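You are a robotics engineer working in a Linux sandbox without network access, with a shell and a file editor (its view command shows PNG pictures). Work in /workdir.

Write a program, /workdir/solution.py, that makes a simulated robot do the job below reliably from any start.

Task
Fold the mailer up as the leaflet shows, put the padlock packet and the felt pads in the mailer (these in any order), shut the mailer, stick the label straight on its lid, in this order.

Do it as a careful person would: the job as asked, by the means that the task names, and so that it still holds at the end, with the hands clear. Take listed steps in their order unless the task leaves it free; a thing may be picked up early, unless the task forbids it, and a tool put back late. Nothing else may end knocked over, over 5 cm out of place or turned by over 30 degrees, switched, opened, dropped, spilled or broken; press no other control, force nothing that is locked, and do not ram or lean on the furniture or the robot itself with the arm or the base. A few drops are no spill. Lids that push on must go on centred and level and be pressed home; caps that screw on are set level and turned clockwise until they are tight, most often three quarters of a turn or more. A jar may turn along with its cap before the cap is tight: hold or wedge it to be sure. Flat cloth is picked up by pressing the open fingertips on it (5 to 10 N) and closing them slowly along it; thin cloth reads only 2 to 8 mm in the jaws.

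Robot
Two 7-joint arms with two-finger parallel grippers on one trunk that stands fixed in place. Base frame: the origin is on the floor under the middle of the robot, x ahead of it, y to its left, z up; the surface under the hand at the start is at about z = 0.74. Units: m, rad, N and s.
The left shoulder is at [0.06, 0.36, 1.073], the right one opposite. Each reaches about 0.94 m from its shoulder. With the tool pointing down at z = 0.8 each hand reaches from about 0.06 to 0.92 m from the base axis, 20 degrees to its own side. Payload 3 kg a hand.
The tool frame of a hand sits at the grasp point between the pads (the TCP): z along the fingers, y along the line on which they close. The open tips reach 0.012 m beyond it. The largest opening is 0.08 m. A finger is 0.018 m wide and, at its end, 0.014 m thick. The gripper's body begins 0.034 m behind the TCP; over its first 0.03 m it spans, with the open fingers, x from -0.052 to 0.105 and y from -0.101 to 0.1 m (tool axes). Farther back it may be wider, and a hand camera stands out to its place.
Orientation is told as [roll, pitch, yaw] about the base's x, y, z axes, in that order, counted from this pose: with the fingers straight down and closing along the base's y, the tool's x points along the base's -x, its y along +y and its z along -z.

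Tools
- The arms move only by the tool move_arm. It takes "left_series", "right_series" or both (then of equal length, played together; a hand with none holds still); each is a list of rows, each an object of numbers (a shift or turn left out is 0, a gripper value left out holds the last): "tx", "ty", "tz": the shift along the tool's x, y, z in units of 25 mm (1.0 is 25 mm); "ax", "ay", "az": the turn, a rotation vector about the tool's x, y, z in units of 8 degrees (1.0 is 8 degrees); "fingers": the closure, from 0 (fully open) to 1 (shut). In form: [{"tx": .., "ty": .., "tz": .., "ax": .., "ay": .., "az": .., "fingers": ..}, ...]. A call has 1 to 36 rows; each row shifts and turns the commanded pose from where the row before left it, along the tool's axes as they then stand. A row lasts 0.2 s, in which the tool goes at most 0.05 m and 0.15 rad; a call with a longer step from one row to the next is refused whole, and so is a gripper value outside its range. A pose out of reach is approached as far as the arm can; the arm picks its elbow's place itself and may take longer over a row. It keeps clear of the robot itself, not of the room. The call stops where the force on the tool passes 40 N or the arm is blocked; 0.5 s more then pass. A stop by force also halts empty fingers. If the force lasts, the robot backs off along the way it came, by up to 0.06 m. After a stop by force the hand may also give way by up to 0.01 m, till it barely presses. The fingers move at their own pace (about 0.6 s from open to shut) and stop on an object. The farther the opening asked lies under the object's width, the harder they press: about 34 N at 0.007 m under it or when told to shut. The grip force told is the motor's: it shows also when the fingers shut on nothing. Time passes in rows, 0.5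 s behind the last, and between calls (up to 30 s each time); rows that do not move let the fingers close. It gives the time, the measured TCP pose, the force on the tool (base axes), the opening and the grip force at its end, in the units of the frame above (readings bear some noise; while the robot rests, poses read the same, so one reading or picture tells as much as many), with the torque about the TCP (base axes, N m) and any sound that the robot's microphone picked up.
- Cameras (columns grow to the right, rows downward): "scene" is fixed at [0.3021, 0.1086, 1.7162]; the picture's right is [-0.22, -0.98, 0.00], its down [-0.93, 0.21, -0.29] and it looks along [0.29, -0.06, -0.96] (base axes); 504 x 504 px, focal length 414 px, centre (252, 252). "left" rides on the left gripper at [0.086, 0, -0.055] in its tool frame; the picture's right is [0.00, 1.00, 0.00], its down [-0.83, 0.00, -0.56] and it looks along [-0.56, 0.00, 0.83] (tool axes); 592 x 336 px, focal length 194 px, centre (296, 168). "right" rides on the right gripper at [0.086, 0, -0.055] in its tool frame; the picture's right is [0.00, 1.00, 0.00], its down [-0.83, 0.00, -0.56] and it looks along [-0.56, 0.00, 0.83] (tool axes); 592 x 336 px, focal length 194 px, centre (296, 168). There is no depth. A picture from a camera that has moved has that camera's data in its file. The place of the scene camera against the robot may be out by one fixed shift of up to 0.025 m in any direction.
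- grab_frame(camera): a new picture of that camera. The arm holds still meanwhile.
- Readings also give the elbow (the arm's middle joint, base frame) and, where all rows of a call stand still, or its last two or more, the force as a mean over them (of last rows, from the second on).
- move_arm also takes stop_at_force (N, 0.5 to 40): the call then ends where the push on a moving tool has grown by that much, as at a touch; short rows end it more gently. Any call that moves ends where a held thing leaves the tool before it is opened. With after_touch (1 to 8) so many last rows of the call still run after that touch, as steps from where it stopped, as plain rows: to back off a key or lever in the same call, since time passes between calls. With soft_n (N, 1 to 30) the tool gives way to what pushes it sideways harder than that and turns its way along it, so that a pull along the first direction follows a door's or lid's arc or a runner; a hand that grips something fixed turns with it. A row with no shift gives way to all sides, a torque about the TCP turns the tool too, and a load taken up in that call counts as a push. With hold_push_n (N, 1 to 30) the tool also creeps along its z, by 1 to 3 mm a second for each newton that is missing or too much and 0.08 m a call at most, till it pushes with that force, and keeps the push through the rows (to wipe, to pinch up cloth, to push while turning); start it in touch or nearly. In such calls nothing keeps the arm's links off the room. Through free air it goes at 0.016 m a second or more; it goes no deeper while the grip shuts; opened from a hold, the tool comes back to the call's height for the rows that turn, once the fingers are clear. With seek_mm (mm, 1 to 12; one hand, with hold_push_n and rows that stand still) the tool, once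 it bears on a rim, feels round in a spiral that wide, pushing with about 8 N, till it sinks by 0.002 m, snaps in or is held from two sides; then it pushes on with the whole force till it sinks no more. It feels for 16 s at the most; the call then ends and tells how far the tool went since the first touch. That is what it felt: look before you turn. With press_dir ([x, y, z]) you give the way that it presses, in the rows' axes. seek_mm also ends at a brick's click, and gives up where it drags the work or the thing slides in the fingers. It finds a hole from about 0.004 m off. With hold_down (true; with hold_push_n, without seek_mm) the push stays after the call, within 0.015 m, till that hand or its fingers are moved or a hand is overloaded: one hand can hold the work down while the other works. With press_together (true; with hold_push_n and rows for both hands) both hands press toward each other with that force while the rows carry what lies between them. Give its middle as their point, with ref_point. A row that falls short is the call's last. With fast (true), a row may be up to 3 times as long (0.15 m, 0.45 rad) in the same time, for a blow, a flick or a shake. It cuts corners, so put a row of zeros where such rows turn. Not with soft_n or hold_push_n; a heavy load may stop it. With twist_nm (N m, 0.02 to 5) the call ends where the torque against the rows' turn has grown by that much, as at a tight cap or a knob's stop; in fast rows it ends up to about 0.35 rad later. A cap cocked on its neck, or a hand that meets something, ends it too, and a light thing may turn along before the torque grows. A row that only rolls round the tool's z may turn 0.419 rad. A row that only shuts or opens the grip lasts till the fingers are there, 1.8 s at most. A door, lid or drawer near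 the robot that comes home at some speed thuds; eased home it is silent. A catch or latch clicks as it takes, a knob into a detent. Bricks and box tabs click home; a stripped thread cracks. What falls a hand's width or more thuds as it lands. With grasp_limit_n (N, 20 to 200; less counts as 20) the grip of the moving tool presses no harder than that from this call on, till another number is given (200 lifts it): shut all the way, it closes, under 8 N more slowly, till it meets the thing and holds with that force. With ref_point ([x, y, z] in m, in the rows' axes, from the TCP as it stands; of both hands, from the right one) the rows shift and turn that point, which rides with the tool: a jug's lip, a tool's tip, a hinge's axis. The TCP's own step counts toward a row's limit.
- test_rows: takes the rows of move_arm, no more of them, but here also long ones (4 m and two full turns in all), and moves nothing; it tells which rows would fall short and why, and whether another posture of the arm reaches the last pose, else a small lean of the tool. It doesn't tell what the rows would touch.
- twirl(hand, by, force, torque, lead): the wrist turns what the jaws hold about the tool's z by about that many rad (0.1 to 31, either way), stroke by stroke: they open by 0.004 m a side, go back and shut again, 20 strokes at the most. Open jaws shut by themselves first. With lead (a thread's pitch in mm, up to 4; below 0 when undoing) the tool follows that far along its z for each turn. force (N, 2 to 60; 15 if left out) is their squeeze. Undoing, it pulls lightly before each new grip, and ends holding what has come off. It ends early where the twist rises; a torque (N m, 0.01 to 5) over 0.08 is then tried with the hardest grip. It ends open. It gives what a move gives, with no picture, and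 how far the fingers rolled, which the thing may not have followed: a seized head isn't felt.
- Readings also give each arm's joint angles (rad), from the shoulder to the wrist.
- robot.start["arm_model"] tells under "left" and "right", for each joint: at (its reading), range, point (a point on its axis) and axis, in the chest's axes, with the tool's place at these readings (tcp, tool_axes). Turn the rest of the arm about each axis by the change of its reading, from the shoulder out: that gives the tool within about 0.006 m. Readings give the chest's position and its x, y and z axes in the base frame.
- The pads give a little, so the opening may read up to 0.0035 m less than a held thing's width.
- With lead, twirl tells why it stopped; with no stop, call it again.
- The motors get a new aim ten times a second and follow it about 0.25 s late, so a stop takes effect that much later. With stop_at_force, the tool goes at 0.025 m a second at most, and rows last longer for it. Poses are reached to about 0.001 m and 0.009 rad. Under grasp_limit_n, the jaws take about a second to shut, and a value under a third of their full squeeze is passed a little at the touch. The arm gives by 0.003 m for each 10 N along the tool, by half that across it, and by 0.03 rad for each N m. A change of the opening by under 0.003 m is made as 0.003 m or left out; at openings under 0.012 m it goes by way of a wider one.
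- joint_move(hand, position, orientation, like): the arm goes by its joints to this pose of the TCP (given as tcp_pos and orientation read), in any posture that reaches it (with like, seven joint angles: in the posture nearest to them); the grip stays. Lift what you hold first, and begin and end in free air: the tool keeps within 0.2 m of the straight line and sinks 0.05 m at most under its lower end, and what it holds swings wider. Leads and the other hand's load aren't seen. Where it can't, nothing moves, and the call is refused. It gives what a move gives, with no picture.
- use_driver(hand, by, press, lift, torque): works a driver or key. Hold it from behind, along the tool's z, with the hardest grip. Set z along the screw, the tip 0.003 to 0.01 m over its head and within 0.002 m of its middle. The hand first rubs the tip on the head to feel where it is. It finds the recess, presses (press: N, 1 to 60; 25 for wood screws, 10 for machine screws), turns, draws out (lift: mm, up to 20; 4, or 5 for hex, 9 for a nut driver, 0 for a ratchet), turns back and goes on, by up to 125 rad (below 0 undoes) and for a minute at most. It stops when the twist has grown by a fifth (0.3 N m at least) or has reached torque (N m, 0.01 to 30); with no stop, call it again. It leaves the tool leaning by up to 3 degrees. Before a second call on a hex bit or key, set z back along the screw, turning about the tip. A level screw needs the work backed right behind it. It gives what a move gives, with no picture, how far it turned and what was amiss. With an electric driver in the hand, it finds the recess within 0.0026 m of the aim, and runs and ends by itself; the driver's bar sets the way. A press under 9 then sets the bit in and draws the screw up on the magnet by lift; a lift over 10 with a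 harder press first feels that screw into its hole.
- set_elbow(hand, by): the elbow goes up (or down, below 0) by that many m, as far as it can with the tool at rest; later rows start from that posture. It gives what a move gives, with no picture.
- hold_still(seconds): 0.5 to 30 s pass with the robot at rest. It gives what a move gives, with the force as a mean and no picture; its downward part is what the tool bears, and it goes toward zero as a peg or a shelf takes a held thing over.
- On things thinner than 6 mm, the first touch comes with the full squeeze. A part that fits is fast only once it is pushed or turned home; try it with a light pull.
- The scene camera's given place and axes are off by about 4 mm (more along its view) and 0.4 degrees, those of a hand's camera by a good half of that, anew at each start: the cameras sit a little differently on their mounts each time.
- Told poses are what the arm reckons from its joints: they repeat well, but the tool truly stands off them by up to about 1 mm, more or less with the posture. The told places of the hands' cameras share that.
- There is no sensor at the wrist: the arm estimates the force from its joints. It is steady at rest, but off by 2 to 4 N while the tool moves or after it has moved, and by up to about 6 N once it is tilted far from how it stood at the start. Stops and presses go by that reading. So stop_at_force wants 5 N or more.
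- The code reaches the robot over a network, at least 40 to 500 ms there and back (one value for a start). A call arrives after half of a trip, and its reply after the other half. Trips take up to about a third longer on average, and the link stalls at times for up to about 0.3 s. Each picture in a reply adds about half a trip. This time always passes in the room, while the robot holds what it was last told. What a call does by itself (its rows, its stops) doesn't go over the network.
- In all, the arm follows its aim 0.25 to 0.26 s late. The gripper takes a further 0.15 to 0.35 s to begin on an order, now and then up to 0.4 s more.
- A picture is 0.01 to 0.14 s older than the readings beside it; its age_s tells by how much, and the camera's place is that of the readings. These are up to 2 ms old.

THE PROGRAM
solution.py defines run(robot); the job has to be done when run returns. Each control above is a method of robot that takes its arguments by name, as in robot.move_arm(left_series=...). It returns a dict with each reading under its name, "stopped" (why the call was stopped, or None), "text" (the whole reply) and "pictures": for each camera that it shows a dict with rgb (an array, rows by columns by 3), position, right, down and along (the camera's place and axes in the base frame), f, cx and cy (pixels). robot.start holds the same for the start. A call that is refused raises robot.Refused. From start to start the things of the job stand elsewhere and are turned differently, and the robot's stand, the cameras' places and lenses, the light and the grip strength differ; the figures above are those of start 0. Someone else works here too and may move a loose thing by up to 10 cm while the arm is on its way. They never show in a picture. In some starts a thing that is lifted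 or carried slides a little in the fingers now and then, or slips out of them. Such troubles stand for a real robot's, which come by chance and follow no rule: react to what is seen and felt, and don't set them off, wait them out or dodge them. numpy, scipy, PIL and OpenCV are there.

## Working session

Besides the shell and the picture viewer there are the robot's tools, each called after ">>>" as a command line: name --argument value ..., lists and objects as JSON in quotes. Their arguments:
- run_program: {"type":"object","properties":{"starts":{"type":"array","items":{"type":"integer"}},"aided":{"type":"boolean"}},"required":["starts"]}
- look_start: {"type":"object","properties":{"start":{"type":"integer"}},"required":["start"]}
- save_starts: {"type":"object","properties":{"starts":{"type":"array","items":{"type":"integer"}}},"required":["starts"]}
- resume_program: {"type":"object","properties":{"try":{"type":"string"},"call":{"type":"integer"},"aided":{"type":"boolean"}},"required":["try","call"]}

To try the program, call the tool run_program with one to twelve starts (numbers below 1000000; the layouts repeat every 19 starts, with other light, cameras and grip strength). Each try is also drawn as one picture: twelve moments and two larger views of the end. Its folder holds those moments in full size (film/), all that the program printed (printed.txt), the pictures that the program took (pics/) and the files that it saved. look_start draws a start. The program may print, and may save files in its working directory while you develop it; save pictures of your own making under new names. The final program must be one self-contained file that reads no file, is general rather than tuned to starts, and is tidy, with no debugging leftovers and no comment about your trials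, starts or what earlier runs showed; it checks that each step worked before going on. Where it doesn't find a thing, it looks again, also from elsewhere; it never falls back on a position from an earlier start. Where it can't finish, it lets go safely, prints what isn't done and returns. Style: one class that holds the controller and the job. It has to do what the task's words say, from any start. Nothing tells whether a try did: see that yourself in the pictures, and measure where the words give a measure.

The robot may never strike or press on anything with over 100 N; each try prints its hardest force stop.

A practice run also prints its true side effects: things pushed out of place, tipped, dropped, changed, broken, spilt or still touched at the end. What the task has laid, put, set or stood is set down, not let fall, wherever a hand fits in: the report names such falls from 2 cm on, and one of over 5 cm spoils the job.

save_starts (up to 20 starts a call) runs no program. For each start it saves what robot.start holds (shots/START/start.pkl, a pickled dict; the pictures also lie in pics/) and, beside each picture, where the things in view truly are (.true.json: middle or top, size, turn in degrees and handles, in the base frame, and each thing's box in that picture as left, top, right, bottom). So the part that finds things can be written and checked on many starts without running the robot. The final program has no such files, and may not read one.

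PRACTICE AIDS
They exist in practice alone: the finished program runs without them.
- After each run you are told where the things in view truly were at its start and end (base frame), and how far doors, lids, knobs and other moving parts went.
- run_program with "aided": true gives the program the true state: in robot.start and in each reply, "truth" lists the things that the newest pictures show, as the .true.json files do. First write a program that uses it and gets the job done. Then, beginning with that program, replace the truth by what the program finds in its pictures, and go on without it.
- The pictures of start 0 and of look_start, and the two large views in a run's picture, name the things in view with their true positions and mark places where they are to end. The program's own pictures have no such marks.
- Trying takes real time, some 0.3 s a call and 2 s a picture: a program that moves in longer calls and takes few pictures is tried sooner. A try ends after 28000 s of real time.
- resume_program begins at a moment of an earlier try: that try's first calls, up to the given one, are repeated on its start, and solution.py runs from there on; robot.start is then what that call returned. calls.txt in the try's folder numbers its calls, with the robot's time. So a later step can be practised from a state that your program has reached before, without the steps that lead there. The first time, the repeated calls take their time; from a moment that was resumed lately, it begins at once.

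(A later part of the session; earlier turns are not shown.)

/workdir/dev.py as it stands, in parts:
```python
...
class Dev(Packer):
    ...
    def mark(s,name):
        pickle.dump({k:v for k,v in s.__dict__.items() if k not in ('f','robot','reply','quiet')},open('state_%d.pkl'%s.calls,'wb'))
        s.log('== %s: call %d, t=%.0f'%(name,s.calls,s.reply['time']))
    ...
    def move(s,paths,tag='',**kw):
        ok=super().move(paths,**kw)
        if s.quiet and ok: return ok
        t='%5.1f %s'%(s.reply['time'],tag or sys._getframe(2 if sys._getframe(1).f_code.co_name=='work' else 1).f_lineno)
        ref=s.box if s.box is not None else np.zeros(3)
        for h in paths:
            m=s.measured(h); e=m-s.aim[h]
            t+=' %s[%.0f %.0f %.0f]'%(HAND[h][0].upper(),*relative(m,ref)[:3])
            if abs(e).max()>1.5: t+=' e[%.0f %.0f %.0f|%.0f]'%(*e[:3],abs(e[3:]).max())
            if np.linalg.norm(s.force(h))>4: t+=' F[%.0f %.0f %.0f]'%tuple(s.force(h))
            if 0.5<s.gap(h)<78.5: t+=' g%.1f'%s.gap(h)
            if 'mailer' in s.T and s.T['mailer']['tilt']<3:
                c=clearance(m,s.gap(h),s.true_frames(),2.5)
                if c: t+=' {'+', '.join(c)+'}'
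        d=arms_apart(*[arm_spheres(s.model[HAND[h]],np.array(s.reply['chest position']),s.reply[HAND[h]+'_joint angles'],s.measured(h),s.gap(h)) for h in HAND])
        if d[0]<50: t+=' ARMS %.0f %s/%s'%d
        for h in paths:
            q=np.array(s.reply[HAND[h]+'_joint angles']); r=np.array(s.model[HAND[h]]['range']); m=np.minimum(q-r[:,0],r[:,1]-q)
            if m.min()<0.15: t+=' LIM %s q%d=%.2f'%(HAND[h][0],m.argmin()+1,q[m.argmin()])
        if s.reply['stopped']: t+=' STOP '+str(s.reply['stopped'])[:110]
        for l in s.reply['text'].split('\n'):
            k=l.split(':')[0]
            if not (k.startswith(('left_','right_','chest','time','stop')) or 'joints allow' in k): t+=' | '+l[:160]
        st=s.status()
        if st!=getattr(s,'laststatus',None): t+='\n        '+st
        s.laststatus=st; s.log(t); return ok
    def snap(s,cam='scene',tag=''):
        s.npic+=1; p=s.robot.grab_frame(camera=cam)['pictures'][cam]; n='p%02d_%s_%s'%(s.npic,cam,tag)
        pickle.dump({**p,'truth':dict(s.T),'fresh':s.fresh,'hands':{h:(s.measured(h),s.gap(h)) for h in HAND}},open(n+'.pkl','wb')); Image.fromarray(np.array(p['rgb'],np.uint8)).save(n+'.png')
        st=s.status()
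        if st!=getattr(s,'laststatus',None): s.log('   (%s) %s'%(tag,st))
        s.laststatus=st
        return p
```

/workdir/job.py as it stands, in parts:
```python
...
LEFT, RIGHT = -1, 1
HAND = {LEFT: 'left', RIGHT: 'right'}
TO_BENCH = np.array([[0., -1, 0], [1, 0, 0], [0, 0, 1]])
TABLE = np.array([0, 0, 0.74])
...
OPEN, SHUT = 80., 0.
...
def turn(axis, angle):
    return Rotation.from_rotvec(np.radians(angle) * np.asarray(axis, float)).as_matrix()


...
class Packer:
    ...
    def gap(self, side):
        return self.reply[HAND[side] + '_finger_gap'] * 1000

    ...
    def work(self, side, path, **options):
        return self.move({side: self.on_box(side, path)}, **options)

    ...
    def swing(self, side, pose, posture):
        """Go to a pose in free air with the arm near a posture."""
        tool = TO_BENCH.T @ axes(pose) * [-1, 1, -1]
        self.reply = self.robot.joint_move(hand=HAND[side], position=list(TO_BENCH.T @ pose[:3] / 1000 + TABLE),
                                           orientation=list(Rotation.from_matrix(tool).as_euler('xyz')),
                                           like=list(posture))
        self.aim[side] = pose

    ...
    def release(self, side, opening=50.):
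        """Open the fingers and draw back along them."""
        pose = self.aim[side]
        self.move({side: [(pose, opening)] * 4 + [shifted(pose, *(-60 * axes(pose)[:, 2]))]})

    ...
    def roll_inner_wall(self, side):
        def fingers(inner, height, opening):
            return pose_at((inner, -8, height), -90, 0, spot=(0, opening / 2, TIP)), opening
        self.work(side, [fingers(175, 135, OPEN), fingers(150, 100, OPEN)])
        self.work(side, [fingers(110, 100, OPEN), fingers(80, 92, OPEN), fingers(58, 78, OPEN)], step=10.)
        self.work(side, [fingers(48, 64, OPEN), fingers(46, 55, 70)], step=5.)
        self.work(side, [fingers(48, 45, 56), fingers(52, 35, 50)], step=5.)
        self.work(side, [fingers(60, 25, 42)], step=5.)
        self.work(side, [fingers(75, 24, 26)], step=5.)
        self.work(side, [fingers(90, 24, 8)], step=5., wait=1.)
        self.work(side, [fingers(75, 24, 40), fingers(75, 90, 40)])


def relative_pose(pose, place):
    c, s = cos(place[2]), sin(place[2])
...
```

```bash
cd /workdir; ./show 2 1.0
```

```text
/workdir/runs/025_start14/
185.9 330 L[-89 -59 108] g50.0
        lBE=-7 rBE=89 rWT=28 rIW=40 lFE=-12 rFE=90 rOW=50 ~BW=72 FW=86 ~LID=-15 box[-1 -0 1|0] t0
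191.7 341 L[-45 162 190] g2.8 {f+/TF 1, f-/TF 0} LIM l q1=2.80
        ~lBE=-7 rBE=89 rWT=28 rIW=40 ~lFE=-12 rFE=90 rOW=50 BW=72 FW=86 LID=-15 box[-1 -0 2|0] t0
193.2 343 L[-45 85 215] F[-0 -0 4] g2.8 {f+/TF 0, f-/TF 0}
        ~lBE=-7 rBE=89 rWT=28 rIW=40 ~lFE=-12 rFE=90 rOW=50 BW=91 FW=86 LID=-12 TF=2 box[0 0 2|0] t0
   () lBE=-7 rBE=89 rWT=28 rIW=40 ~lFE=-12 rFE=90 rOW=50 BW=91 FW=86 LID=-12 TF=2 box[0 0 2|0] t0
== flap: call 74, t=193
197.2 348 R[190 -8 112]
        lBE=-7 rBE=89 rWT=28 rIW=40 ~lFE=-12 rFE=90 rOW=50 BW=91 FW=86 LID=-12 TF=2 box[-0 1 2|0] t0
200.3 349 R[98 -8 91] {f+/rIW 0}
        lBE=-7 rBE=89 rWT=37 rIW=50 ~lFE=-12 rFE=90 rOW=86 BW=91 FW=86 LID=-12 TF=2 box[-1 1 2|0] t0
202.4 350 R[81 -8 67] g69.6 {f+/rIW 0}
        lBE=-7 rBE=90 rWT=48 rIW=61 ~lFE=-12 rFE=90 rOW=90 BW=92 FW=86 LID=-12 box[-0 1 2|0] t0
204.3 351 R[77 -8 48] g49.6 {f+/rIW 0, f-/rOW 2}
        lBE=-7 rBE=90 rWT=58 rIW=73 ~lFE=-12 rFE=90 rOW=90 BW=91 FW=86 LID=-12 box[-0 1 2|0] t0
205.7 352 R[81 -7 38] F[2 1 4] g41.8 {body/rWT 2, f+/rIW 0, f-/rOW 0, f-/rWT 0}
        lBE=-7 rBE=89 rWT=60 rIW=84 ~lFE=-12 rFE=90 rOW=87 BW=91 FW=86 LID=-12 box[-0 2 2|0] t0
207.3 353 R[88 -8 36] g26.4 {body/rWT 2, body/rIW 2, f+/rIW 0, f-/rOW 0, f-/rWT 1}
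        lBE=-7 rBE=90 rWT=59 rIW=100 ~lFE=-12 rFE=90 rOW=88 BW=91 FW=86 LID=-12 box[-0 1 2|0] t0
209.5 354 R[94 -8 36] g9.0 {body/rWT 2, body/rIW 2, f+/rWT 1, f+/rIW 0, f-/rOW 0, f-/rWT 2}
        lBE=-7 rBE=90 rWT=60 rIW=120 ~lFE=-12 rFE=90 rOW=90 BW=91 FW=86 LID=-12 box[-1 2 2|0] t0
210.8 355 R[95 -8 103] g40.0
        lBE=-7 rBE=89 rWT=32 rIW=64 ~lFE=-12 rFE=89 rOW=51 BW=90 FW=86 LID=-12 TF=2 box[2 -1 2|0] t1
   () lBE=-7 rBE=89 rWT=32 rIW=64 ~lFE=-12 rFE=89 rOW=51 BW=91 FW=86 LID=-12 TF=2 box[2 -1 2|0] t1
   () lBE=-7 rBE=89 rWT=32 rIW=64 ~lFE=-12 rFE=89 rOW=51 BW=91 FW=86 LID=-12 TF=2 box[2 -1 3|0] t1
214.1 330 L[-61 95 272]
        ~lBE=-7 rBE=89 rWT=32 rIW=64 lFE=-12 rFE=89 rOW=51 BW=81 FW=86 LID=-13 box[1 -2 1|1] t0
== rolled: call 86, t=214
```

View /workdir/v/a.png

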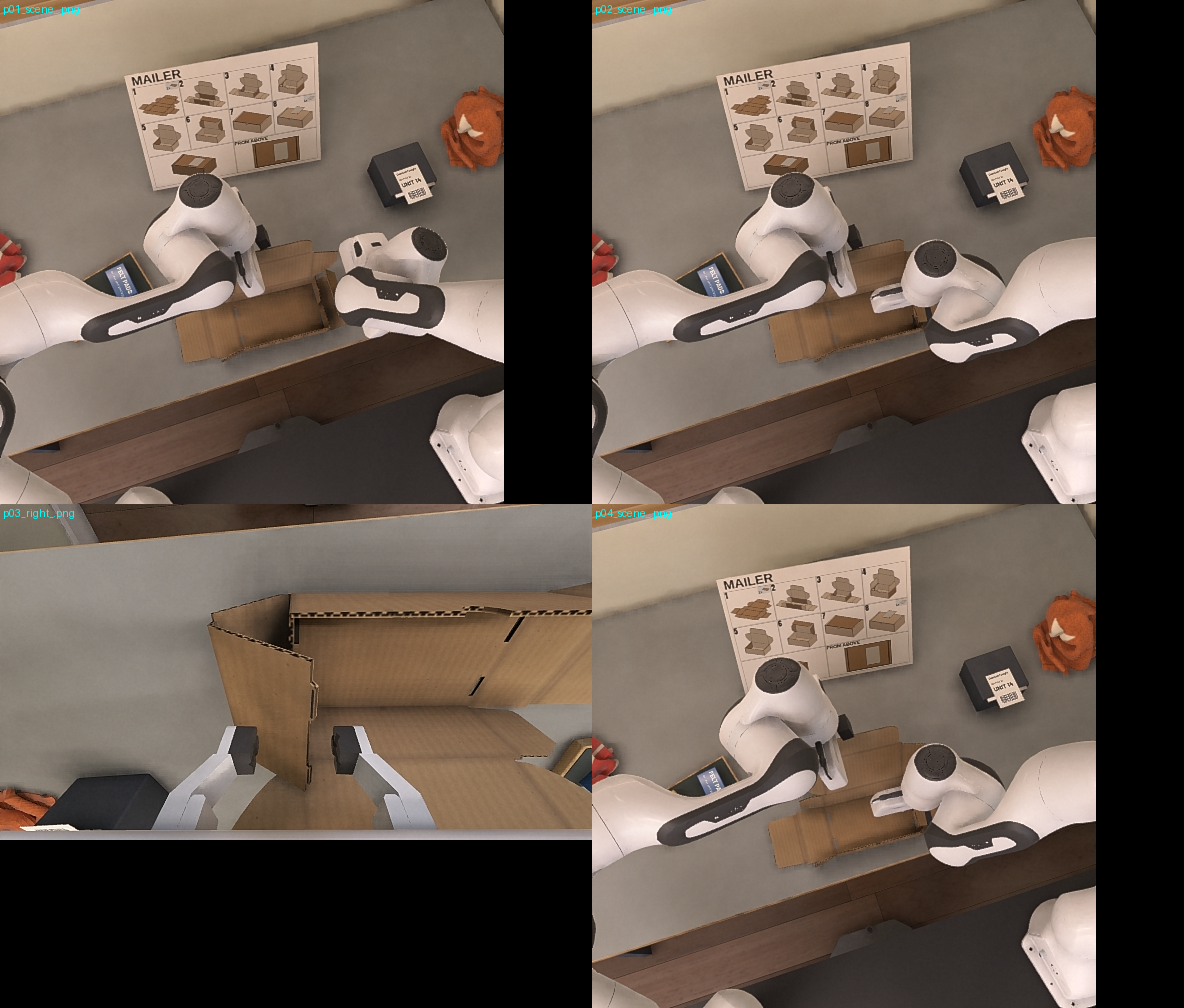

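```bash
cd /workdir; python3 - <<'E'
s=open('/workdir/job.py').read()
s=s.replace("""        self.work(side, [fingers(75, 24, 26)], step=5.)
        self.work(side, [fingers(90, 24, 8)], step=5., wait=1.)
""","""        self.work(side, [fingers(75, 24, 26)], step=5.)
        self.work(side, [fingers(75, 17.5, 26)], step=3.)
        self.work(side, [fingers(82, 17.5, 18)], step=5.)
        self.work(side, [fingers(90, 17.5, 9)], step=5., wait=0.4)
        self.work(side, [fingers(90, 15, 9)], step=5., wait=0.4)
""")
open('/workdir/job.py','w').write(s)
E
cat > solution.py <<'E'
import sys; sys.path.insert(0,'/workdir')
from dev import *
def run(robot):
    c=Dev(robot,resume=('025_start14',74))
    c.roll_inner_wall(RIGHT); c.snap('right')
    c.release(LEFT,80); c.snap()
    c.mark('rolled')
E
```

```text
(no output)
```

>>> resume_program --try "025_start14" --call 74 --aided true

```text
start 14: the program ran to its end; ended at 217 s after 14 calls; force stops 0; side effects: none; picture: runs/026_start14/film.png
truly, at the start (base frame, m): mailer middle [0.485, -0.03, 0.741], turned -91.0 degrees; padlock packet middle [0.571, 0.37, 0.765], turned -161.0 degrees; mailer inside top [0.489, -0.03, 0.743], turned -91.0 degrees; felt pads middle [0.598, 0.274, 0.763], turned -170.0 degrees; address label middle [0.606, -0.434, 0.815], turned -88.0 degrees; mailer left inner wall middle [0.49, 0.169, 0.741], turned to 0.0 degrees (shut 90.0, open 0.0); mailer left wall top middle [0.489, 0.135, 0.741], turned to 0.0 degrees (shut 90.0, open 0.0); order board middle [0.585, 0.322, 0.747], turned -165.0 degrees; mailer left outer wall middle [0.488, 0.1, 0.741], turned to -0.0 degrees (shut 90.0, open 0.0); mailer left back ear middle [0.577, 0.089, 0.741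], turned to 0.0 degrees (shut 90.0, open 0.0); mailer right lid wing middle [0.662, -0.145, 0.741], turned to 0.0 degrees (shut 90.0, open 0.0); mailer right back ear middle [0.571, -0.153, 0.741], turned to 0.0 degrees (shut 90.0, open 0.0); mailer right wall top middle [0.481, -0.195, 0.741], turned to 0.0 degrees (shut 90.0, open 0.0); mailer right inner wall middle [0.48, -0.229, 0.741], turned to 0.0 degrees (shut 90.0, open 0.0); mailer left front ear middle [0.399, 0.093, 0.741], turned to -0.0 degrees (shut 90.0, open 0.0); mailer left lid wing middle [0.668, 0.076, 0.741], turned to 0.0 degrees (shut 90.0, open 0.0)
truly, at the end (base frame, m): mailer middle [0.416, -0.047, 0.741], turned -93.0 degrees; mailer inside top [0.42, -0.047, 0.743], turned -93.0 degrees; felt pads middle [0.598, 0.274, 0.763], turned -170.0 degrees; address label middle [0.606, -0.434, 0.815], turned -88.0 degrees; mailer right inner wall middle [0.409, -0.158, 0.813], turned to 59.1 degrees (shut 90.0, open 0.0); mailer right wall top middle [0.407, -0.185, 0.794], turned to 38.9 degrees (shut 90.0, open 0.0); mailer right front ear middle [0.375, -0.14, 0.773], turned to 88.1 degrees (shut 90.0, open 0.0); mailer right back ear middle [0.448, -0.144, 0.775], turned to 88.9 degrees (shut 90.0, open 0.0); mailer right outer wall middle [0.409, -0.165, 0.766], turned to 50.7 degrees (shut 90.0, open 0.0); mailer right lid wing middle [0.499, -0.162, 0.858], turned to 0.1 degrees (shut 90.0, open 0.0); mailer tuck flap middle [0.537, -0.054, 0.936], turned to 1.3 degrees (shut 90.0, open 0.0); mailer front wall middle [0.355, -0.043, 0.773], turned to 85.9 degrees (shut 90.0, open 0.0); mailer lid middle [0.506, -0.052, 0.857], turned to -12.9 degrees (shut 90.0, open 0.0); mailer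 back wall middle [0.479, -0.05, 0.773], turned to 81.1 degrees (shut 90.0, open 0.0); mailer left lid wing middle [0.512, 0.058, 0.858], turned to 0.0 degrees (shut 90.0, open 0.0); mailer left front ear middle [0.357, 0.078, 0.771], turned to -11.6 degrees (shut 90.0, open 0.0)
truly, parts that move: mailer left inner wall turns from 90 (shut) to 0 (open) degrees: 0 at the start, 0 to 0.5 on the way, 0.5 at the end; mailer left wall top turns from 90 (shut) to 0 (open) degrees: 0 at the start, 0 to 0 on the way, 0 at the end; mailer left outer wall turns from 90 (shut) to 0 (open) degrees: -0 at the start, -0 to 0.5 on the way, 0.5 at the end; mailer left back ear turns from 90 (shut) to 0 (open) degrees: 0 at the start, -7.4 to 0 on the way, -7.4 at the end; mailer right lid wing turns from 90 (shut) to 0 (open) degrees: 0 at the start, 0 to 0.1 on the way, 0.1 at the end; mailer right back ear turns from 90 (shut) to 0 (open) degrees: 0 at the start, 0 to 89.8 on the way, 88.9 at the end; mailer right wall top turns from 90 (shut) to 0 (open) degrees: 0 at the start, 0 to 71.8 on the way, 38.9 at the end; mailer right inner wall turns from 90 (shut) to 0 (open) degrees: 0 at the start, 0 to 103.4 on the way, 59.1 at the end
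```

```bash
cd /workdir; ./show 2 1.0
```

```text
/workdir/runs/026_start14/
197.0 348 R[190 -8 113]
        lBE=-7 rBE=89 rWT=28 rIW=40 ~lFE=-12 rFE=90 rOW=50 BW=91 ~FW=86 LID=-12 TF=2 box[-0 1 2|0] t0
200.2 349 R[98 -8 90] {f+/rIW 0}
        ~lBE=-7 rBE=89 rWT=37 rIW=50 ~lFE=-12 rFE=90 rOW=87 BW=92 FW=86 LID=-12 box[-0 1 2|0] t0
202.3 350 R[81 -8 68] g69.6 {f+/rIW 0}
        ~lBE=-7 rBE=90 rWT=48 rIW=61 ~lFE=-12 rFE=90 rOW=90 BW=92 FW=86 LID=-12 box[-0 1 2|0] t0
204.2 351 R[77 -8 48] F[1 2 4] g49.6 {f+/rIW 0, f-/rOW 2}
        ~lBE=-7 rBE=90 rWT=58 rIW=73 ~lFE=-12 rFE=90 rOW=90 BW=91 FW=86 LID=-12 box[-0 1 1|0] t0
205.5 352 R[81 -8 37] g41.8 {body/rWT 2, f+/rIW 0, f-/rOW 0, f-/rWT 0}
        ~lBE=-7 rBE=89 rWT=61 rIW=84 ~lFE=-12 rFE=90 rOW=88 BW=91 FW=86 LID=-12 box[-0 1 2|0] t0
207.2 353 R[88 -8 36] g26.6 {body/rWT 2, body/rIW 2, f+/rIW 0, f-/rOW 0, f-/rWT 1}
        ~lBE=-7 rBE=90 rWT=60 rIW=99 ~lFE=-12 rFE=89 rOW=88 BW=91 FW=86 LID=-12 box[-0 2 2|0] t0
208.5 354 R[87 -8 34] e[-1 1 4|0] F[1 0 13] g26.8 {body/rWT 1, body/rIW 0, f+/rIW 0, f-/rOW 0, f-/rWT 0}
        ~lBE=-7 rBE=90 rWT=66 rIW=93 ~lFE=-12 rFE=89 rOW=88 BW=91 FW=86 LID=-11 box[-0 2 1|0] t0
209.9 355 R[90 -8 34] e[-1 0 4|0] F[2 -1 13] g18.6 {body/rWT 0, body/rIW 1, f+/rIW 0, f-/rOW 0, f-/rWT 0}
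        ~lBE=-7 rBE=90 rWT=72 rIW=97 ~lFE=-12 rFE=90 rOW=89 BW=91 FW=86 LID=-11 box[-0 2 2|0] t0
211.2 356 R[93 -7 34] e[-2 1 4|0] F[0 1 12] g13.6 {body/rWT 0, body/rIW 1, f+/rIW 0, f-/rOW 0, f-/rWT 1}
        ~lBE=-7 rBE=90 rWT=72 rIW=103 ~lFE=-12 rFE=90 rOW=90 BW=91 FW=86 LID=-11 box[-0 2 1|0] t0
212.5 357 R[93 -7 34] e[-1 1 7|0] F[1 -1 17] g13.2 {body/rWT 0, body/rIW 1, f+/rIW 0, f-/rOW 0, f-/rWT 1}
        ~lBE=-7 rBE=90 rWT=71 rIW=103 ~lFE=-12 rFE=90 rOW=90 BW=91 FW=86 LID=-11 box[-0 2 1|0] t0
213.8 358 R[96 -8 102] g40.2
        ~lBE=-7 rBE=89 rWT=39 rIW=59 ~lFE=-12 rFE=88 rOW=51 BW=90 FW=86 LID=-12 TF=3 box[2 -3 3|0] t1
   () lBE=-7 rBE=89 rWT=39 rIW=59 ~lFE=-12 rFE=88 rOW=51 BW=90 FW=86 LID=-12 TF=3 box[2 -3 3|0] t1
216.9 330 L[-60 94 272]
        ~lBE=-7 rBE=89 rWT=39 rIW=59 lFE=-12 rFE=88 rOW=51 BW=81 FW=86 LID=-13 box[2 -3 1|1] t0
== rolled: call 88, t=217
```

View /workdir/v/a.png

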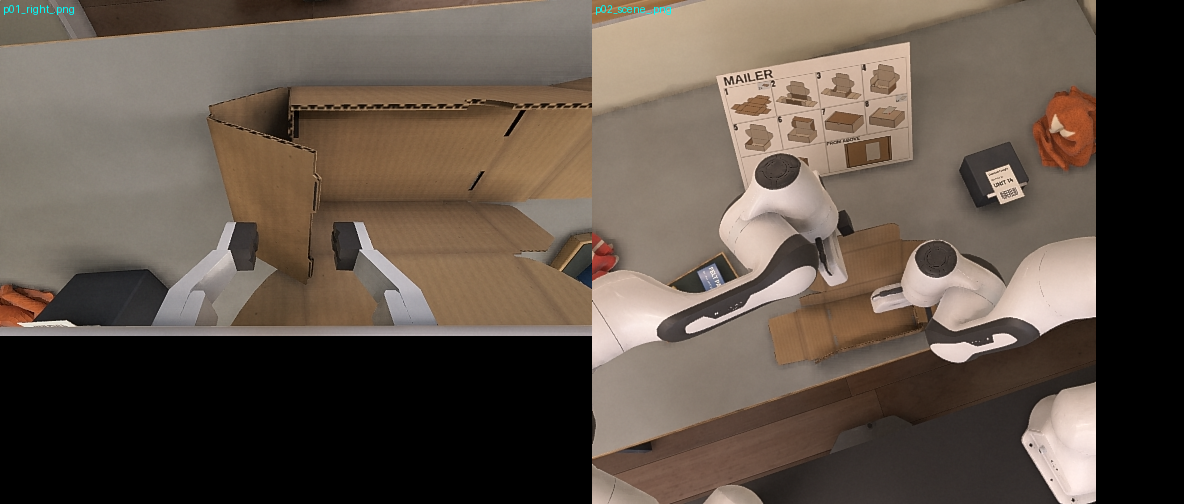

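```bash
cd /workdir; python3 - <<'E'
s=open('/workdir/job.py').read()
a=s.index("        self.work(side, [fingers(75, 17.5, 26)]"); b=s.index("        self.work(side, [fingers(75, 24, 40)")
s=s[:a]+"""        self.work(side, [fingers(90, 24, 10)], step=5., wait=0.4)
        self.work(side, [fingers(90, 20, 10)], step=3.)
        self.work(side, [fingers(90, 17, 10)], step=3.)
        self.work(side, [fingers(90, 14, 10)], step=3.)
        self.work(side, [fingers(90, 12, 10)], step=3.)
        self.work(side, [(fingers(90, 12, 10)[0], SHUT)], wait=0.6)
"""+s[b:]
open('/workdir/job.py','w').write(s)
E
```

```text
(no output)
```

>>> resume_program --try "025_start14" --call 74 --aided true

```text
start 14: the program ran to its end; ended at 219 s after 16 calls; force stops 0; side effects: none; picture: runs/027_start14/film.png
truly, at the start (base frame, m): mailer middle [0.485, -0.03, 0.741], turned -91.0 degrees; padlock packet middle [0.571, 0.37, 0.765], turned -161.0 degrees; mailer inside top [0.489, -0.03, 0.743], turned -91.0 degrees; felt pads middle [0.598, 0.274, 0.763], turned -170.0 degrees; address label middle [0.606, -0.434, 0.815], turned -88.0 degrees; mailer left inner wall middle [0.49, 0.169, 0.741], turned to 0.0 degrees (shut 90.0, open 0.0); mailer left wall top middle [0.489, 0.135, 0.741], turned to 0.0 degrees (shut 90.0, open 0.0); order board middle [0.585, 0.322, 0.747], turned -165.0 degrees; mailer left outer wall middle [0.488, 0.1, 0.741], turned to -0.0 degrees (shut 90.0, open 0.0); mailer left back ear middle [0.577, 0.089, 0.741], turned to 0.0 degrees (shut 90.0, open 0.0); mailer right lid wing middle [0.662, -0.145, 0.741], turned to 0.0 degrees (shut 90.0, open 0.0); mailer right back ear middle [0.571, -0.153, 0.741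], turned to 0.0 degrees (shut 90.0, open 0.0); mailer right wall top middle [0.481, -0.195, 0.741], turned to 0.0 degrees (shut 90.0, open 0.0); mailer right inner wall middle [0.48, -0.229, 0.741], turned to 0.0 degrees (shut 90.0, open 0.0); mailer left front ear middle [0.399, 0.093, 0.741], turned to -0.0 degrees (shut 90.0, open 0.0); mailer left lid wing middle [0.668, 0.076, 0.741], turned to 0.0 degrees (shut 90.0, open 0.0)
truly, at the end (base frame, m): mailer middle [0.418, -0.046, 0.741], turned -94.0 degrees; mailer inside top [0.422, -0.047, 0.743], turned -94.0 degrees; felt pads middle [0.598, 0.274, 0.763], turned -170.0 degrees; address label middle [0.606, -0.434, 0.815], turned -88.0 degrees; mailer right inner wall middle [0.412, -0.156, 0.811], turned to 64.5 degrees (shut 90.0, open 0.0); mailer right wall top middle [0.41, -0.184, 0.794], turned to 38.5 degrees (shut 90.0, open 0.0); mailer right front ear middle [0.378, -0.14, 0.773], turned to 88.0 degrees (shut 90.0, open 0.0); mailer right outer wall middle [0.411, -0.164, 0.766], turned to 51.0 degrees (shut 90.0, open 0.0); mailer right back ear middle [0.45, -0.144, 0.775], turned to 88.9 degrees (shut 90.0, open 0.0); mailer right lid wing middle [0.502, -0.162, 0.858], turned to 0.1 degrees (shut 90.0, open 0.0); mailer tuck flap middle [0.54, -0.054, 0.936], turned to 1.4 degrees (shut 90.0, open 0.0); mailer front wall middle [0.357, -0.042, 0.773], turned to 85.9 degrees (shut 90.0, open 0.0); mailer lid middle [0.509, -0.052, 0.857], turned to -12.9 degrees (shut 90.0, open 0.0); mailer back wall middle [0.482, -0.05, 0.773], turned to 81.0 degrees (shut 90.0, open 0.0); mailer left lid wing middle [0.516, 0.058, 0.858], turned to 0.0 degrees (shut 90.0, open 0.0); mailer left front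 ear middle [0.36, 0.078, 0.771], turned to -11.6 degrees (shut 90.0, open 0.0)
truly, parts that move: mailer left inner wall turns from 90 (shut) to 0 (open) degrees: 0 at the start, 0 to 0.5 on the way, 0.5 at the end; mailer left wall top turns from 90 (shut) to 0 (open) degrees: 0 at the start, 0 to 0 on the way, 0 at the end; mailer left outer wall turns from 90 (shut) to 0 (open) degrees: -0 at the start, -0 to 0.5 on the way, 0.5 at the end; mailer left back ear turns from 90 (shut) to 0 (open) degrees: 0 at the start, -7.4 to 0 on the way, -7.4 at the end; mailer right lid wing turns from 90 (shut) to 0 (open) degrees: 0 at the start, 0 to 0.1 on the way, 0.1 at the end; mailer right back ear turns from 90 (shut) to 0 (open) degrees: 0 at the start, 0 to 89.8 on the way, 88.9 at the end; mailer right wall top turns from 90 (shut) to 0 (open) degrees: 0 at the start, 0 to 69.6 on the way, 38.5 at the end; mailer right inner wall turns from 90 (shut) to 0 (open) degrees: 0 at the start, 0 to 118.6 on the way, 64.5 at the end
```

```bash
cd /workdir; ./show 2 1.0 | tail -24
```

```text
        ~lBE=-7 rBE=90 rWT=47 rIW=61 ~lFE=-12 rFE=90 rOW=90 BW=92 FW=86 LID=-12 box[-0 1 2|0] t0
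204.2 351 R[77 -8 48] F[3 2 3] g49.6 {f+/rIW 0, f-/rOW 2}
        ~lBE=-7 rBE=90 rWT=58 rIW=73 ~lFE=-12 rFE=90 rOW=90 BW=91 FW=86 LID=-12 box[-0 2 2|0] t0
205.5 352 R[81 -8 38] g41.6 {f+/rIW 0, f-/rOW 0, f-/rWT 1}
        ~lBE=-7 rBE=89 rWT=61 rIW=84 ~lFE=-12 rFE=90 rOW=88 BW=91 FW=86 LID=-12 box[-0 2 2|0] t0
207.5 353 R[88 -8 37] g24.8 {body/rWT 2, body/rIW 2, f+/rIW 0, f-/rOW 0, f-/rWT 0}
        ~lBE=-7 rBE=90 rWT=58 rIW=102 ~lFE=-12 rFE=90 rOW=89 BW=91 FW=86 LID=-12 box[-0 2 2|0] t0
209.0 354 R[95 -8 36] g10.6 {body/rWT 2, f+/rWT 2, f+/rIW 0, f-/rOW 0, f-/rWT 1}
        ~lBE=-7 rBE=90 rWT=59 rIW=119 ~lFE=-12 rFE=90 rOW=90 BW=91 FW=86 LID=-11 box[1 2 2|0] t0
210.1 355 R[95 -7 35] e[-0 1 3|0] F[3 -1 7] g10.6 {body/rWT 1, body/rIW 1, f+/rWT 2, f+/rIW 0, f-/rOW 0, f-/rWT 1}
        ~lBE=-7 rBE=90 rWT=60 rIW=118 ~lFE=-12 rFE=90 rOW=90 BW=91 FW=86 LID=-12 box[-0 2 1|0] t0
211.1 356 R[95 -7 34] e[-0 1 5|0] F[3 0 14] g11.2 {body/rWT 0, body/rIW 1, f+/rWT 2, f+/rIW 0, f-/rOW 0, f-/rWT 1}
        ~lBE=-7 rBE=90 rWT=68 rIW=109 ~lFE=-12 rFE=90 rOW=90 BW=91 FW=86 LID=-12 box[-0 2 1|0] t0
212.0 357 R[95 -7 34] e[-0 1 8|1] F[3 -1 20] g11.2 {body/rWT 0, body/rIW 1, f+/rWT 2, f+/rIW 0, f-/rOW 0, f-/rWT 1}
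        ~lBE=-7 rBE=90 rWT=70 rIW=108 ~lFE=-12 rFE=90 rOW=90 BW=91 FW=86 LID=-11 box[-0 2 1|0] t0
212.9 358 R[95 -7 34] e[-0 1 9|1] F[4 -3 27] g11.2 {body/rWT 0, body/rIW 1, f+/rWT 2, f+/rIW 0, f-/rOW 0, f-/rWT 1}
214.8 359 R[95 -7 34] e[-0 1 9|1] F[4 -2 26] g10.4 {body/rWT 0, body/rIW 1, f+/rWT 2, f+/rIW 0, f-/rOW 0, f-/rWT 1}
        ~lBE=-7 rBE=90 rWT=70 rIW=108 ~lFE=-12 rFE=90 rOW=90 BW=91 FW=86 LID=-11 box[-0 2 2|0] t0
216.2 360 R[96 -7 102] g40.4
        ~lBE=-7 rBE=89 rWT=38 rIW=65 ~lFE=-12 rFE=88 rOW=51 BW=91 FW=86 LID=-12 TF=2 box[2 0 2|0] t0
   () lBE=-7 rBE=89 rWT=38 rIW=65 ~lFE=-12 rFE=88 rOW=51 BW=91 FW=86 LID=-12 TF=2 box[2 0 2|0] t0
219.0 330 L[-61 95 273]
        ~lBE=-7 rBE=89 rWT=38 rIW=64 lFE=-12 rFE=88 rOW=51 BW=81 FW=86 LID=-13 box[1 -1 1|0] t0
== rolled: call 90, t=219
```

```bash
cd /workdir; cat lib.py | head -40; cat ortho.py; python3 - <<'E'
import pickle,numpy as np,cv2
from job import *
from PIL import Image
def proj(p,P):
    d=(TO_BENCH.T@P.T).T/1000+TABLE-p['position']; z=d@p['along']
    return np.c_[p['cx']+p['f']*(d@p['right'])/z,p['cy']+p['f']*(d@p['down'])/z]
tiles=[]
for f,u0 in (('runs/024_start14/p06_left_.pkl',-115),('runs/022_start14/p05_left_.pkl',-115),('runs/022_start14/p04_right_.pkl',70),('runs/025_start14/p03_right_.pkl',-115)):
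    p=pickle.load(open(f,'rb')); m=p['truth']['mailer']; c=TO_BENCH@(np.array(m['centre'])-TABLE)*1000; yaw=m['yaw']+90
    U,V=np.meshgrid(np.arange(u0,u0+45,1/7),np.arange(65,-65,-1/7))
    P=np.c_[U.ravel(),V.ravel(),np.full(U.size,3.)]@turn((0,0,1),yaw).T+[c[0],c[1],0]
    uv=proj(p,P).reshape(*U.shape,2).astype(np.float32)-.5
    im=cv2.remap(np.array(p['rgb'],np.uint8),uv[...,0],uv[...,1],cv2.INTER_CUBIC)
    for u in range(u0,u0+45,5): im[::6,(u-u0)*7]=(0,255,255); cv2.putText(im,str(abs(u)),((u-u0)*7,12),0,.35,(255,255,255))
    for v in range(-60,61,10): cv2.putText(im,str(v),(0,(65-v)*7),0,.35,(255,255,255))
    tiles.append(im)
Image.fromarray(np.hstack(tiles)).save('v/a.png')
E
```

```text
import numpy as np, json, pickle
from scipy.spatial.transform import Rotation as Rot, Slerp
from PIL import Image
DOWN=np.diag([-1.,1,-1])
def rpy2R(o): return Rot.from_euler('xyz',o).as_matrix()@DOWN
def R2rpy(R): return Rot.from_matrix(R@DOWN).as_euler('xyz')
def rot(ax,deg):
    ax=np.array(ax,float); return Rot.from_rotvec(ax/np.linalg.norm(ax)*np.radians(deg)).as_matrix()
def Rx(d): return rot([1,0,0],d)
def Ry(d): return rot([0,1,0],d)
def Rz(d): return rot([0,0,1],d)
class Ctl:
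    def __init__(s,robot):
        s.r=robot; s.last=robot.start; s.cmd={}; s.T={}
        for h in ('left','right'): s.sync(h)
        s.note(robot.start)
    def note(s,rep):
        s.last=rep
        t=rep.get('truth')
        if t is not None:
            s.rawtruth=t
            if isinstance(t,dict): t=t.get('things',[])
            for x in t: s.T[x['name']]=x
        return rep
    def pose(s,h): return np.array(s.last[h+'_tcp_pos']),rpy2R(s.last[h+'_orientation'])
    def sync(s,h): s.cmd[h]=s.pose(h)
    def go(s,step=0.04,turn=0.13,hold=0,**kw):
        """left=[(p,R,f),...], right=[...]"""
        paths={h:kw.pop(h) for h in ('left','right') if h in kw}
        n=max(len(p) for p in paths.values())
        rows={h:[] for h in paths}
        for i in range(n):
            k=1; seg={}
            for h,P in paths.items():
                w=P[min(i,len(P)-1)]
                p0,R0=s.cmd[h]; p1=p0 if w[0] is None else np.array(w[0],float); R1=R0 if w[1] is None else w[1]
                rv=Rot.from_matrix(R0.T@R1).as_rotvec()
                k=max(k,int(np.ceil(np.linalg.norm(p1-p0)/step)),int(np.ceil(np.linalg.norm(rv)/turn)))
                seg[h]=(p0,R0,p1,R1,rv,w[2] if len(w)>2 else None)
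            for h,(p0,R0,p1,R1,rv,f) in seg.items():
from lib import *
import cv2
def ortho(p,o,a,b,ra,rb,res,grid=0.01,lab=True):
    """plane through o with axes a (right), b (up)"""
    A=np.arange(ra[0],ra[1],res);B=np.arange(rb[1],rb[0],-res)
    AA,BB=np.meshgrid(A,B)
    X=np.array(o)+AA.reshape(-1,1)*np.array(a)+BB.reshape(-1,1)*np.array(b)
    uv=proj(p,X).reshape(len(B),len(A),2).astype(np.float32)-0.5
    im=cv2.remap(np.array(p['rgb'],np.uint8),uv[...,0],uv[...,1],cv2.INTER_CUBIC)
    if grid:
        ov=im.copy()
        for g in np.arange(np.ceil(ra[0]/grid),ra[1]/grid):
            x=int(round((g*grid-ra[0])/res)); cv2.line(ov,(x,0),(x,len(B)),(0,255,255),1); cv2.putText(im,'%d'%round(g*grid*1000),(x+2,10),0,0.33,(255,255,0))
        for g in np.arange(np.ceil(rb[0]/grid),rb[1]/grid):
            y=int(round((rb[1]-g*grid)/res)); cv2.line(ov,(0,y),(len(A),y),(0,255,255),1); cv2.putText(im,'%d'%round(g*grid*1000),(0,y-2),0,0.33,(255,255,0))
        im=cv2.addWeighted(im,0.75,ov,0.25,0)
    return im
```

View /workdir/v/a.png

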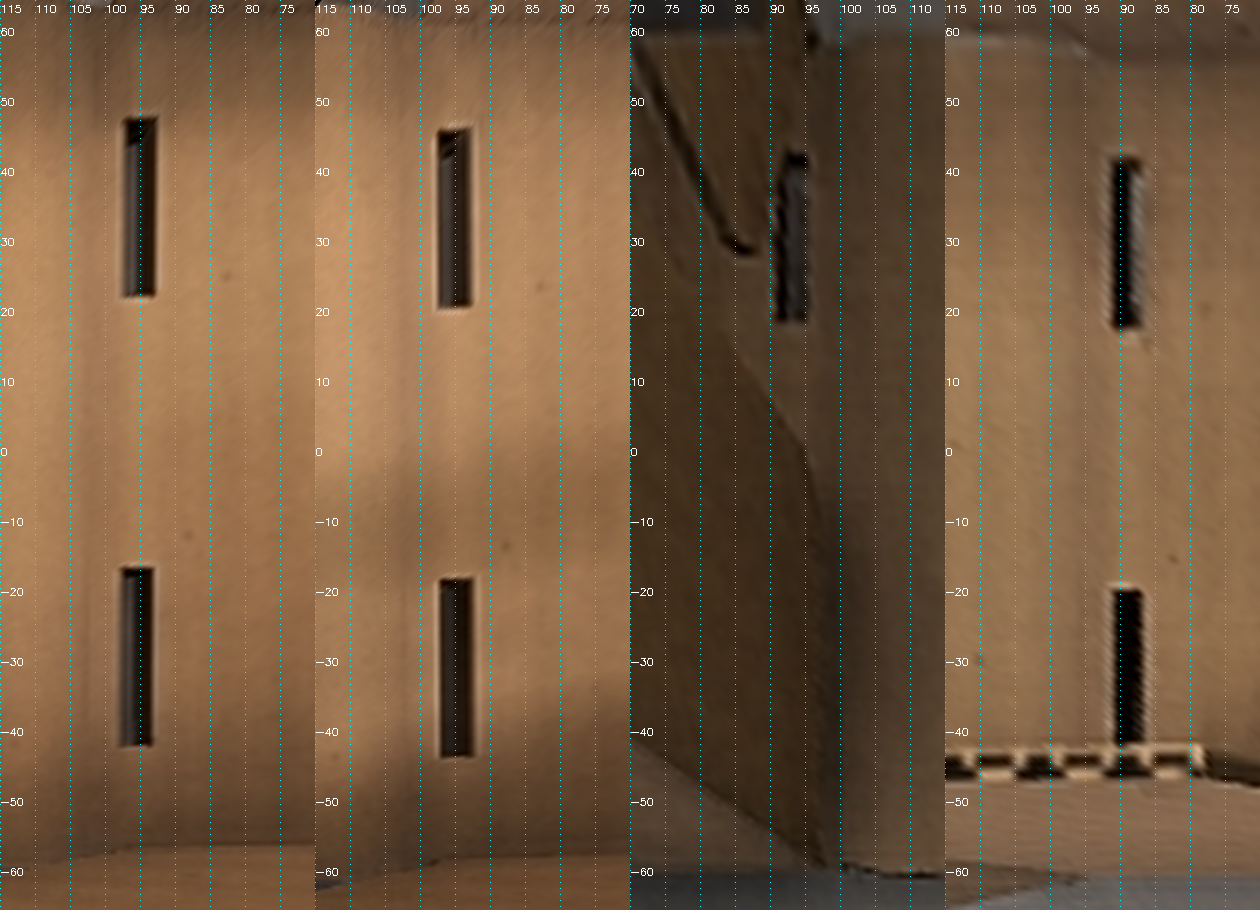

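```bash
cd /workdir; python3 - <<'E'
s=open('/workdir/job.py').read()
a=s.index("        self.work(side, [fingers(90, 24, 10)]"); b=s.index("        self.work(side, [fingers(75, 24, 40)")
s=s[:a]+"""        self.work(side, [fingers(91, 24, 7.5)], step=5., wait=0.4)
        self.work(side, [fingers(91, 20, 7.5)], step=3.)
        self.work(side, [fingers(91, 17, 7.5)], step=3.)
        self.work(side, [fingers(91, 14, 7.5)], step=3.)
        self.work(side, [fingers(91, 12, 7.5)], step=3.)
        self.work(side, [fingers(78, 14, 34)], step=5.)
"""+s[b:]
open('/workdir/job.py','w').write(s)
s=open('/workdir/dev.py').read()
s=s.replace("t+=' g%.1f'%s.gap(h)","t+=' g%.1f'%s.gap(h)+('/%.0fN'%s.reply[HAND[h]+'_grip_force'] if s.reply[HAND[h]+'_grip_force']>2 else '')")
open('/workdir/dev.py','w').write(s)
E
```

```text
(no output)
```

>>> resume_program --try "025_start14" --call 74 --aided true

```text
start 14: the program ran to its end; ended at 219 s after 16 calls; force stops 0; side effects: none; picture: runs/028_start14/film.png
truly, at the start (base frame, m): mailer middle [0.485, -0.03, 0.741], turned -91.0 degrees; padlock packet middle [0.571, 0.37, 0.765], turned -161.0 degrees; mailer inside top [0.489, -0.03, 0.743], turned -91.0 degrees; felt pads middle [0.598, 0.274, 0.763], turned -170.0 degrees; address label middle [0.606, -0.434, 0.815], turned -88.0 degrees; mailer left inner wall middle [0.49, 0.169, 0.741], turned to 0.0 degrees (shut 90.0, open 0.0); mailer left wall top middle [0.489, 0.135, 0.741], turned to 0.0 degrees (shut 90.0, open 0.0); order board middle [0.585, 0.322, 0.747], turned -165.0 degrees; mailer left outer wall middle [0.488, 0.1, 0.741], turned to -0.0 degrees (shut 90.0, open 0.0); mailer left back ear middle [0.577,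 0.089, 0.741], turned to 0.0 degrees (shut 90.0, open 0.0); mailer right lid wing middle [0.662, -0.145, 0.741], turned to 0.0 degrees (shut 90.0, open 0.0); mailer right back ear middle [0.571, -0.153, 0.741], turned to 0.0 degrees (shut 90.0, open 0.0); mailer right wall top middle [0.481, -0.195, 0.741], turned to 0.0 degrees (shut 90.0, open 0.0); mailer right inner wall middle [0.48, -0.229, 0.741], turned to 0.0 degrees (shut 90.0, open 0.0); mailer left front ear middle [0.399, 0.093, 0.741], turned to -0.0 degrees (shut 90.0, open 0.0); mailer left lid wing middle [0.668, 0.076, 0.741], turned to 0.0 degrees (shut 90.0, open 0.0)
truly, at the end (base frame, m): mailer middle [0.418, -0.046, 0.741], turned -94.0 degrees; mailer inside top [0.422, -0.046, 0.743], turned -94.0 degrees; felt pads middle [0.598, 0.274, 0.763], turned -170.0 degrees; address label middle [0.606, -0.434, 0.815], turned -88.0 degrees; mailer right inner wall middle [0.411, -0.155, 0.81], turned to 65.9 degrees (shut 90.0, open 0.0); mailer right wall top middle [0.409, -0.183, 0.794], turned to 38.0 degrees (shut 90.0, open 0.0); mailer right front ear middle [0.377, -0.139, 0.773], turned to 88.6 degrees (shut 90.0, open 0.0); mailer right outer wall middle [0.41, -0.164, 0.766], turned to 51.2 degrees (shut 90.0, open 0.0); mailer right back ear middle [0.45, -0.144, 0.775], turned to 88.9 degrees (shut 90.0, open 0.0); mailer right lid wing middle [0.501, -0.162, 0.858], turned to 0.1 degrees (shut 90.0, open 0.0); mailer tuck flap middle [0.539, -0.054, 0.936], turned to 1.4 degrees (shut 90.0, open 0.0); mailer front wall middle [0.357, -0.042, 0.773], turned to 85.9 degrees (shut 90.0, open 0.0); mailer lid middle [0.508, -0.052, 0.857], turned to -12.9 degrees (shut 90.0, open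 0.0); mailer back wall middle [0.482, -0.05, 0.773], turned to 81.0 degrees (shut 90.0, open 0.0); mailer left lid wing middle [0.515, 0.058, 0.858], turned to 0.0 degrees (shut 90.0, open 0.0); mailer left front ear middle [0.359, 0.079, 0.771], turned to -11.6 degrees (shut 90.0, open 0.0)
truly, parts that move: mailer left inner wall turns from 90 (shut) to 0 (open) degrees: 0 at the start, 0 to 0.5 on the way, 0.5 at the end; mailer left wall top turns from 90 (shut) to 0 (open) degrees: 0 at the start, 0 to 0 on the way, 0 at the end; mailer left outer wall turns from 90 (shut) to 0 (open) degrees: -0 at the start, -0 to 0.5 on the way, 0.5 at the end; mailer left back ear turns from 90 (shut) to 0 (open) degrees: 0 at the start, -7.4 to 0 on the way, -7.4 at the end; mailer right lid wing turns from 90 (shut) to 0 (open) degrees: 0 at the start, 0 to 0.1 on the way, 0.1 at the end; mailer right back ear turns from 90 (shut) to 0 (open) degrees: 0 at the start, 0 to 90 on the way, 88.9 at the end; mailer right wall top turns from 90 (shut) to 0 (open) degrees: 0 at the start, 0 to 69.9 on the way, 38 at the end; mailer right inner wall turns from 90 (shut) to 0 (open) degrees: 0 at the start, 0 to 119 on the way, 65.9 at the end
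```

```bash
cd /workdir; ./show 2 1.0 | tail -22
```

```text
205.5 352 R[81 -8 38] g41.8 {f+/rIW 0, f-/rOW 0, f-/rWT 0}
        ~lBE=-7 rBE=89 rWT=61 rIW=84 ~lFE=-12 rFE=90 rOW=87 BW=91 FW=86 LID=-12 box[-0 2 1|0] t0
207.1 353 R[88 -8 36] g26.6 {body/rWT 2, body/rIW 1, f+/rIW 0, f-/rOW 0, f-/rWT 1}
        ~lBE=-7 rBE=90 rWT=59 rIW=100 ~lFE=-12 rFE=90 rOW=88 BW=91 FW=86 LID=-12 box[-0 2 2|0] t0
208.6 354 R[95 -8 36] g9.0/6N {body/rWT 2, body/rIW 2, f+/rWT 1, f+/rIW 0, f-/rOW 0, f-/rWT 2}
        ~lBE=-7 rBE=90 rWT=61 rIW=119 ~lFE=-12 rFE=90 rOW=90 BW=91 FW=86 LID=-11 box[-0 2 2|0] t1
209.8 355 R[95 -8 35] e[0 0 3|0] F[2 -0 8] g9.0/6N {body/rWT 1, body/rIW 1, f+/rWT 1, f+/rIW 0, f-/rOW 0, f-/rWT 1}
        ~lBE=-7 rBE=90 rWT=61 rIW=119 ~lFE=-12 rFE=90 rOW=90 BW=91 FW=86 LID=-11 box[-0 2 1|0] t0
210.7 356 R[95 -7 35] e[0 0 5|0] F[3 -2 15] g9.0/5N {body/rWT 1, body/rIW 1, f+/rWT 1, f+/rIW 0, f-/rOW 0, f-/rWT 1}
        ~lBE=-7 rBE=90 rWT=62 rIW=117 ~lFE=-12 rFE=90 rOW=90 BW=91 FW=86 LID=-11 box[-0 2 2|0] t0
211.6 357 R[95 -7 34] e[0 1 8|1] F[5 -4 23] g9.4/6N {body/rWT 1, body/rIW 1, f+/rWT 1, f+/rIW 0, f-/rOW 0, f-/rWT 1}
        ~lBE=-7 rBE=90 rWT=68 rIW=112 ~lFE=-12 rFE=90 rOW=90 BW=91 FW=86 LID=-11 box[-0 2 2|0] t0
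212.5 358 R[95 -7 34] e[0 1 10|1] F[6 -2 28] g9.6/6N {body/rWT 0, body/rIW 1, f+/rWT 1, f+/rIW 0, f-/rOW 0, f-/rWT 1}
        ~lBE=-7 rBE=90 rWT=69 rIW=111 ~lFE=-12 rFE=90 rOW=90 BW=91 FW=86 LID=-11 box[-0 2 2|0] t0
213.9 359 R[94 -7 34] e[-1 1 7|1] F[6 -3 24] g34.6 {body/rWT 0, body/rIW 1, f+/rIW 0}
        ~lBE=-7 rBE=90 rWT=70 rIW=94 ~lFE=-12 rFE=90 rOW=90 BW=91 FW=86 LID=-11 box[-0 2 1|0] t0
215.2 360 R[95 -8 102] g39.6
        ~lBE=-7 rBE=89 rWT=38 rIW=66 ~lFE=-12 rFE=89 rOW=52 BW=91 FW=86 LID=-12 TF=2 box[1 -1 2|0] t0
   () lBE=-7 rBE=89 rWT=38 rIW=66 ~lFE=-12 rFE=89 rOW=52 BW=91 FW=86 LID=-12 TF=2 box[1 -1 2|0] t0
218.1 330 L[-60 94 273]
        ~lBE=-7 rBE=89 rWT=38 rIW=66 lFE=-12 rFE=89 rOW=51 BW=81 FW=86 LID=-13 box[1 -1 1|0] t0
== rolled: call 90, t=218
```

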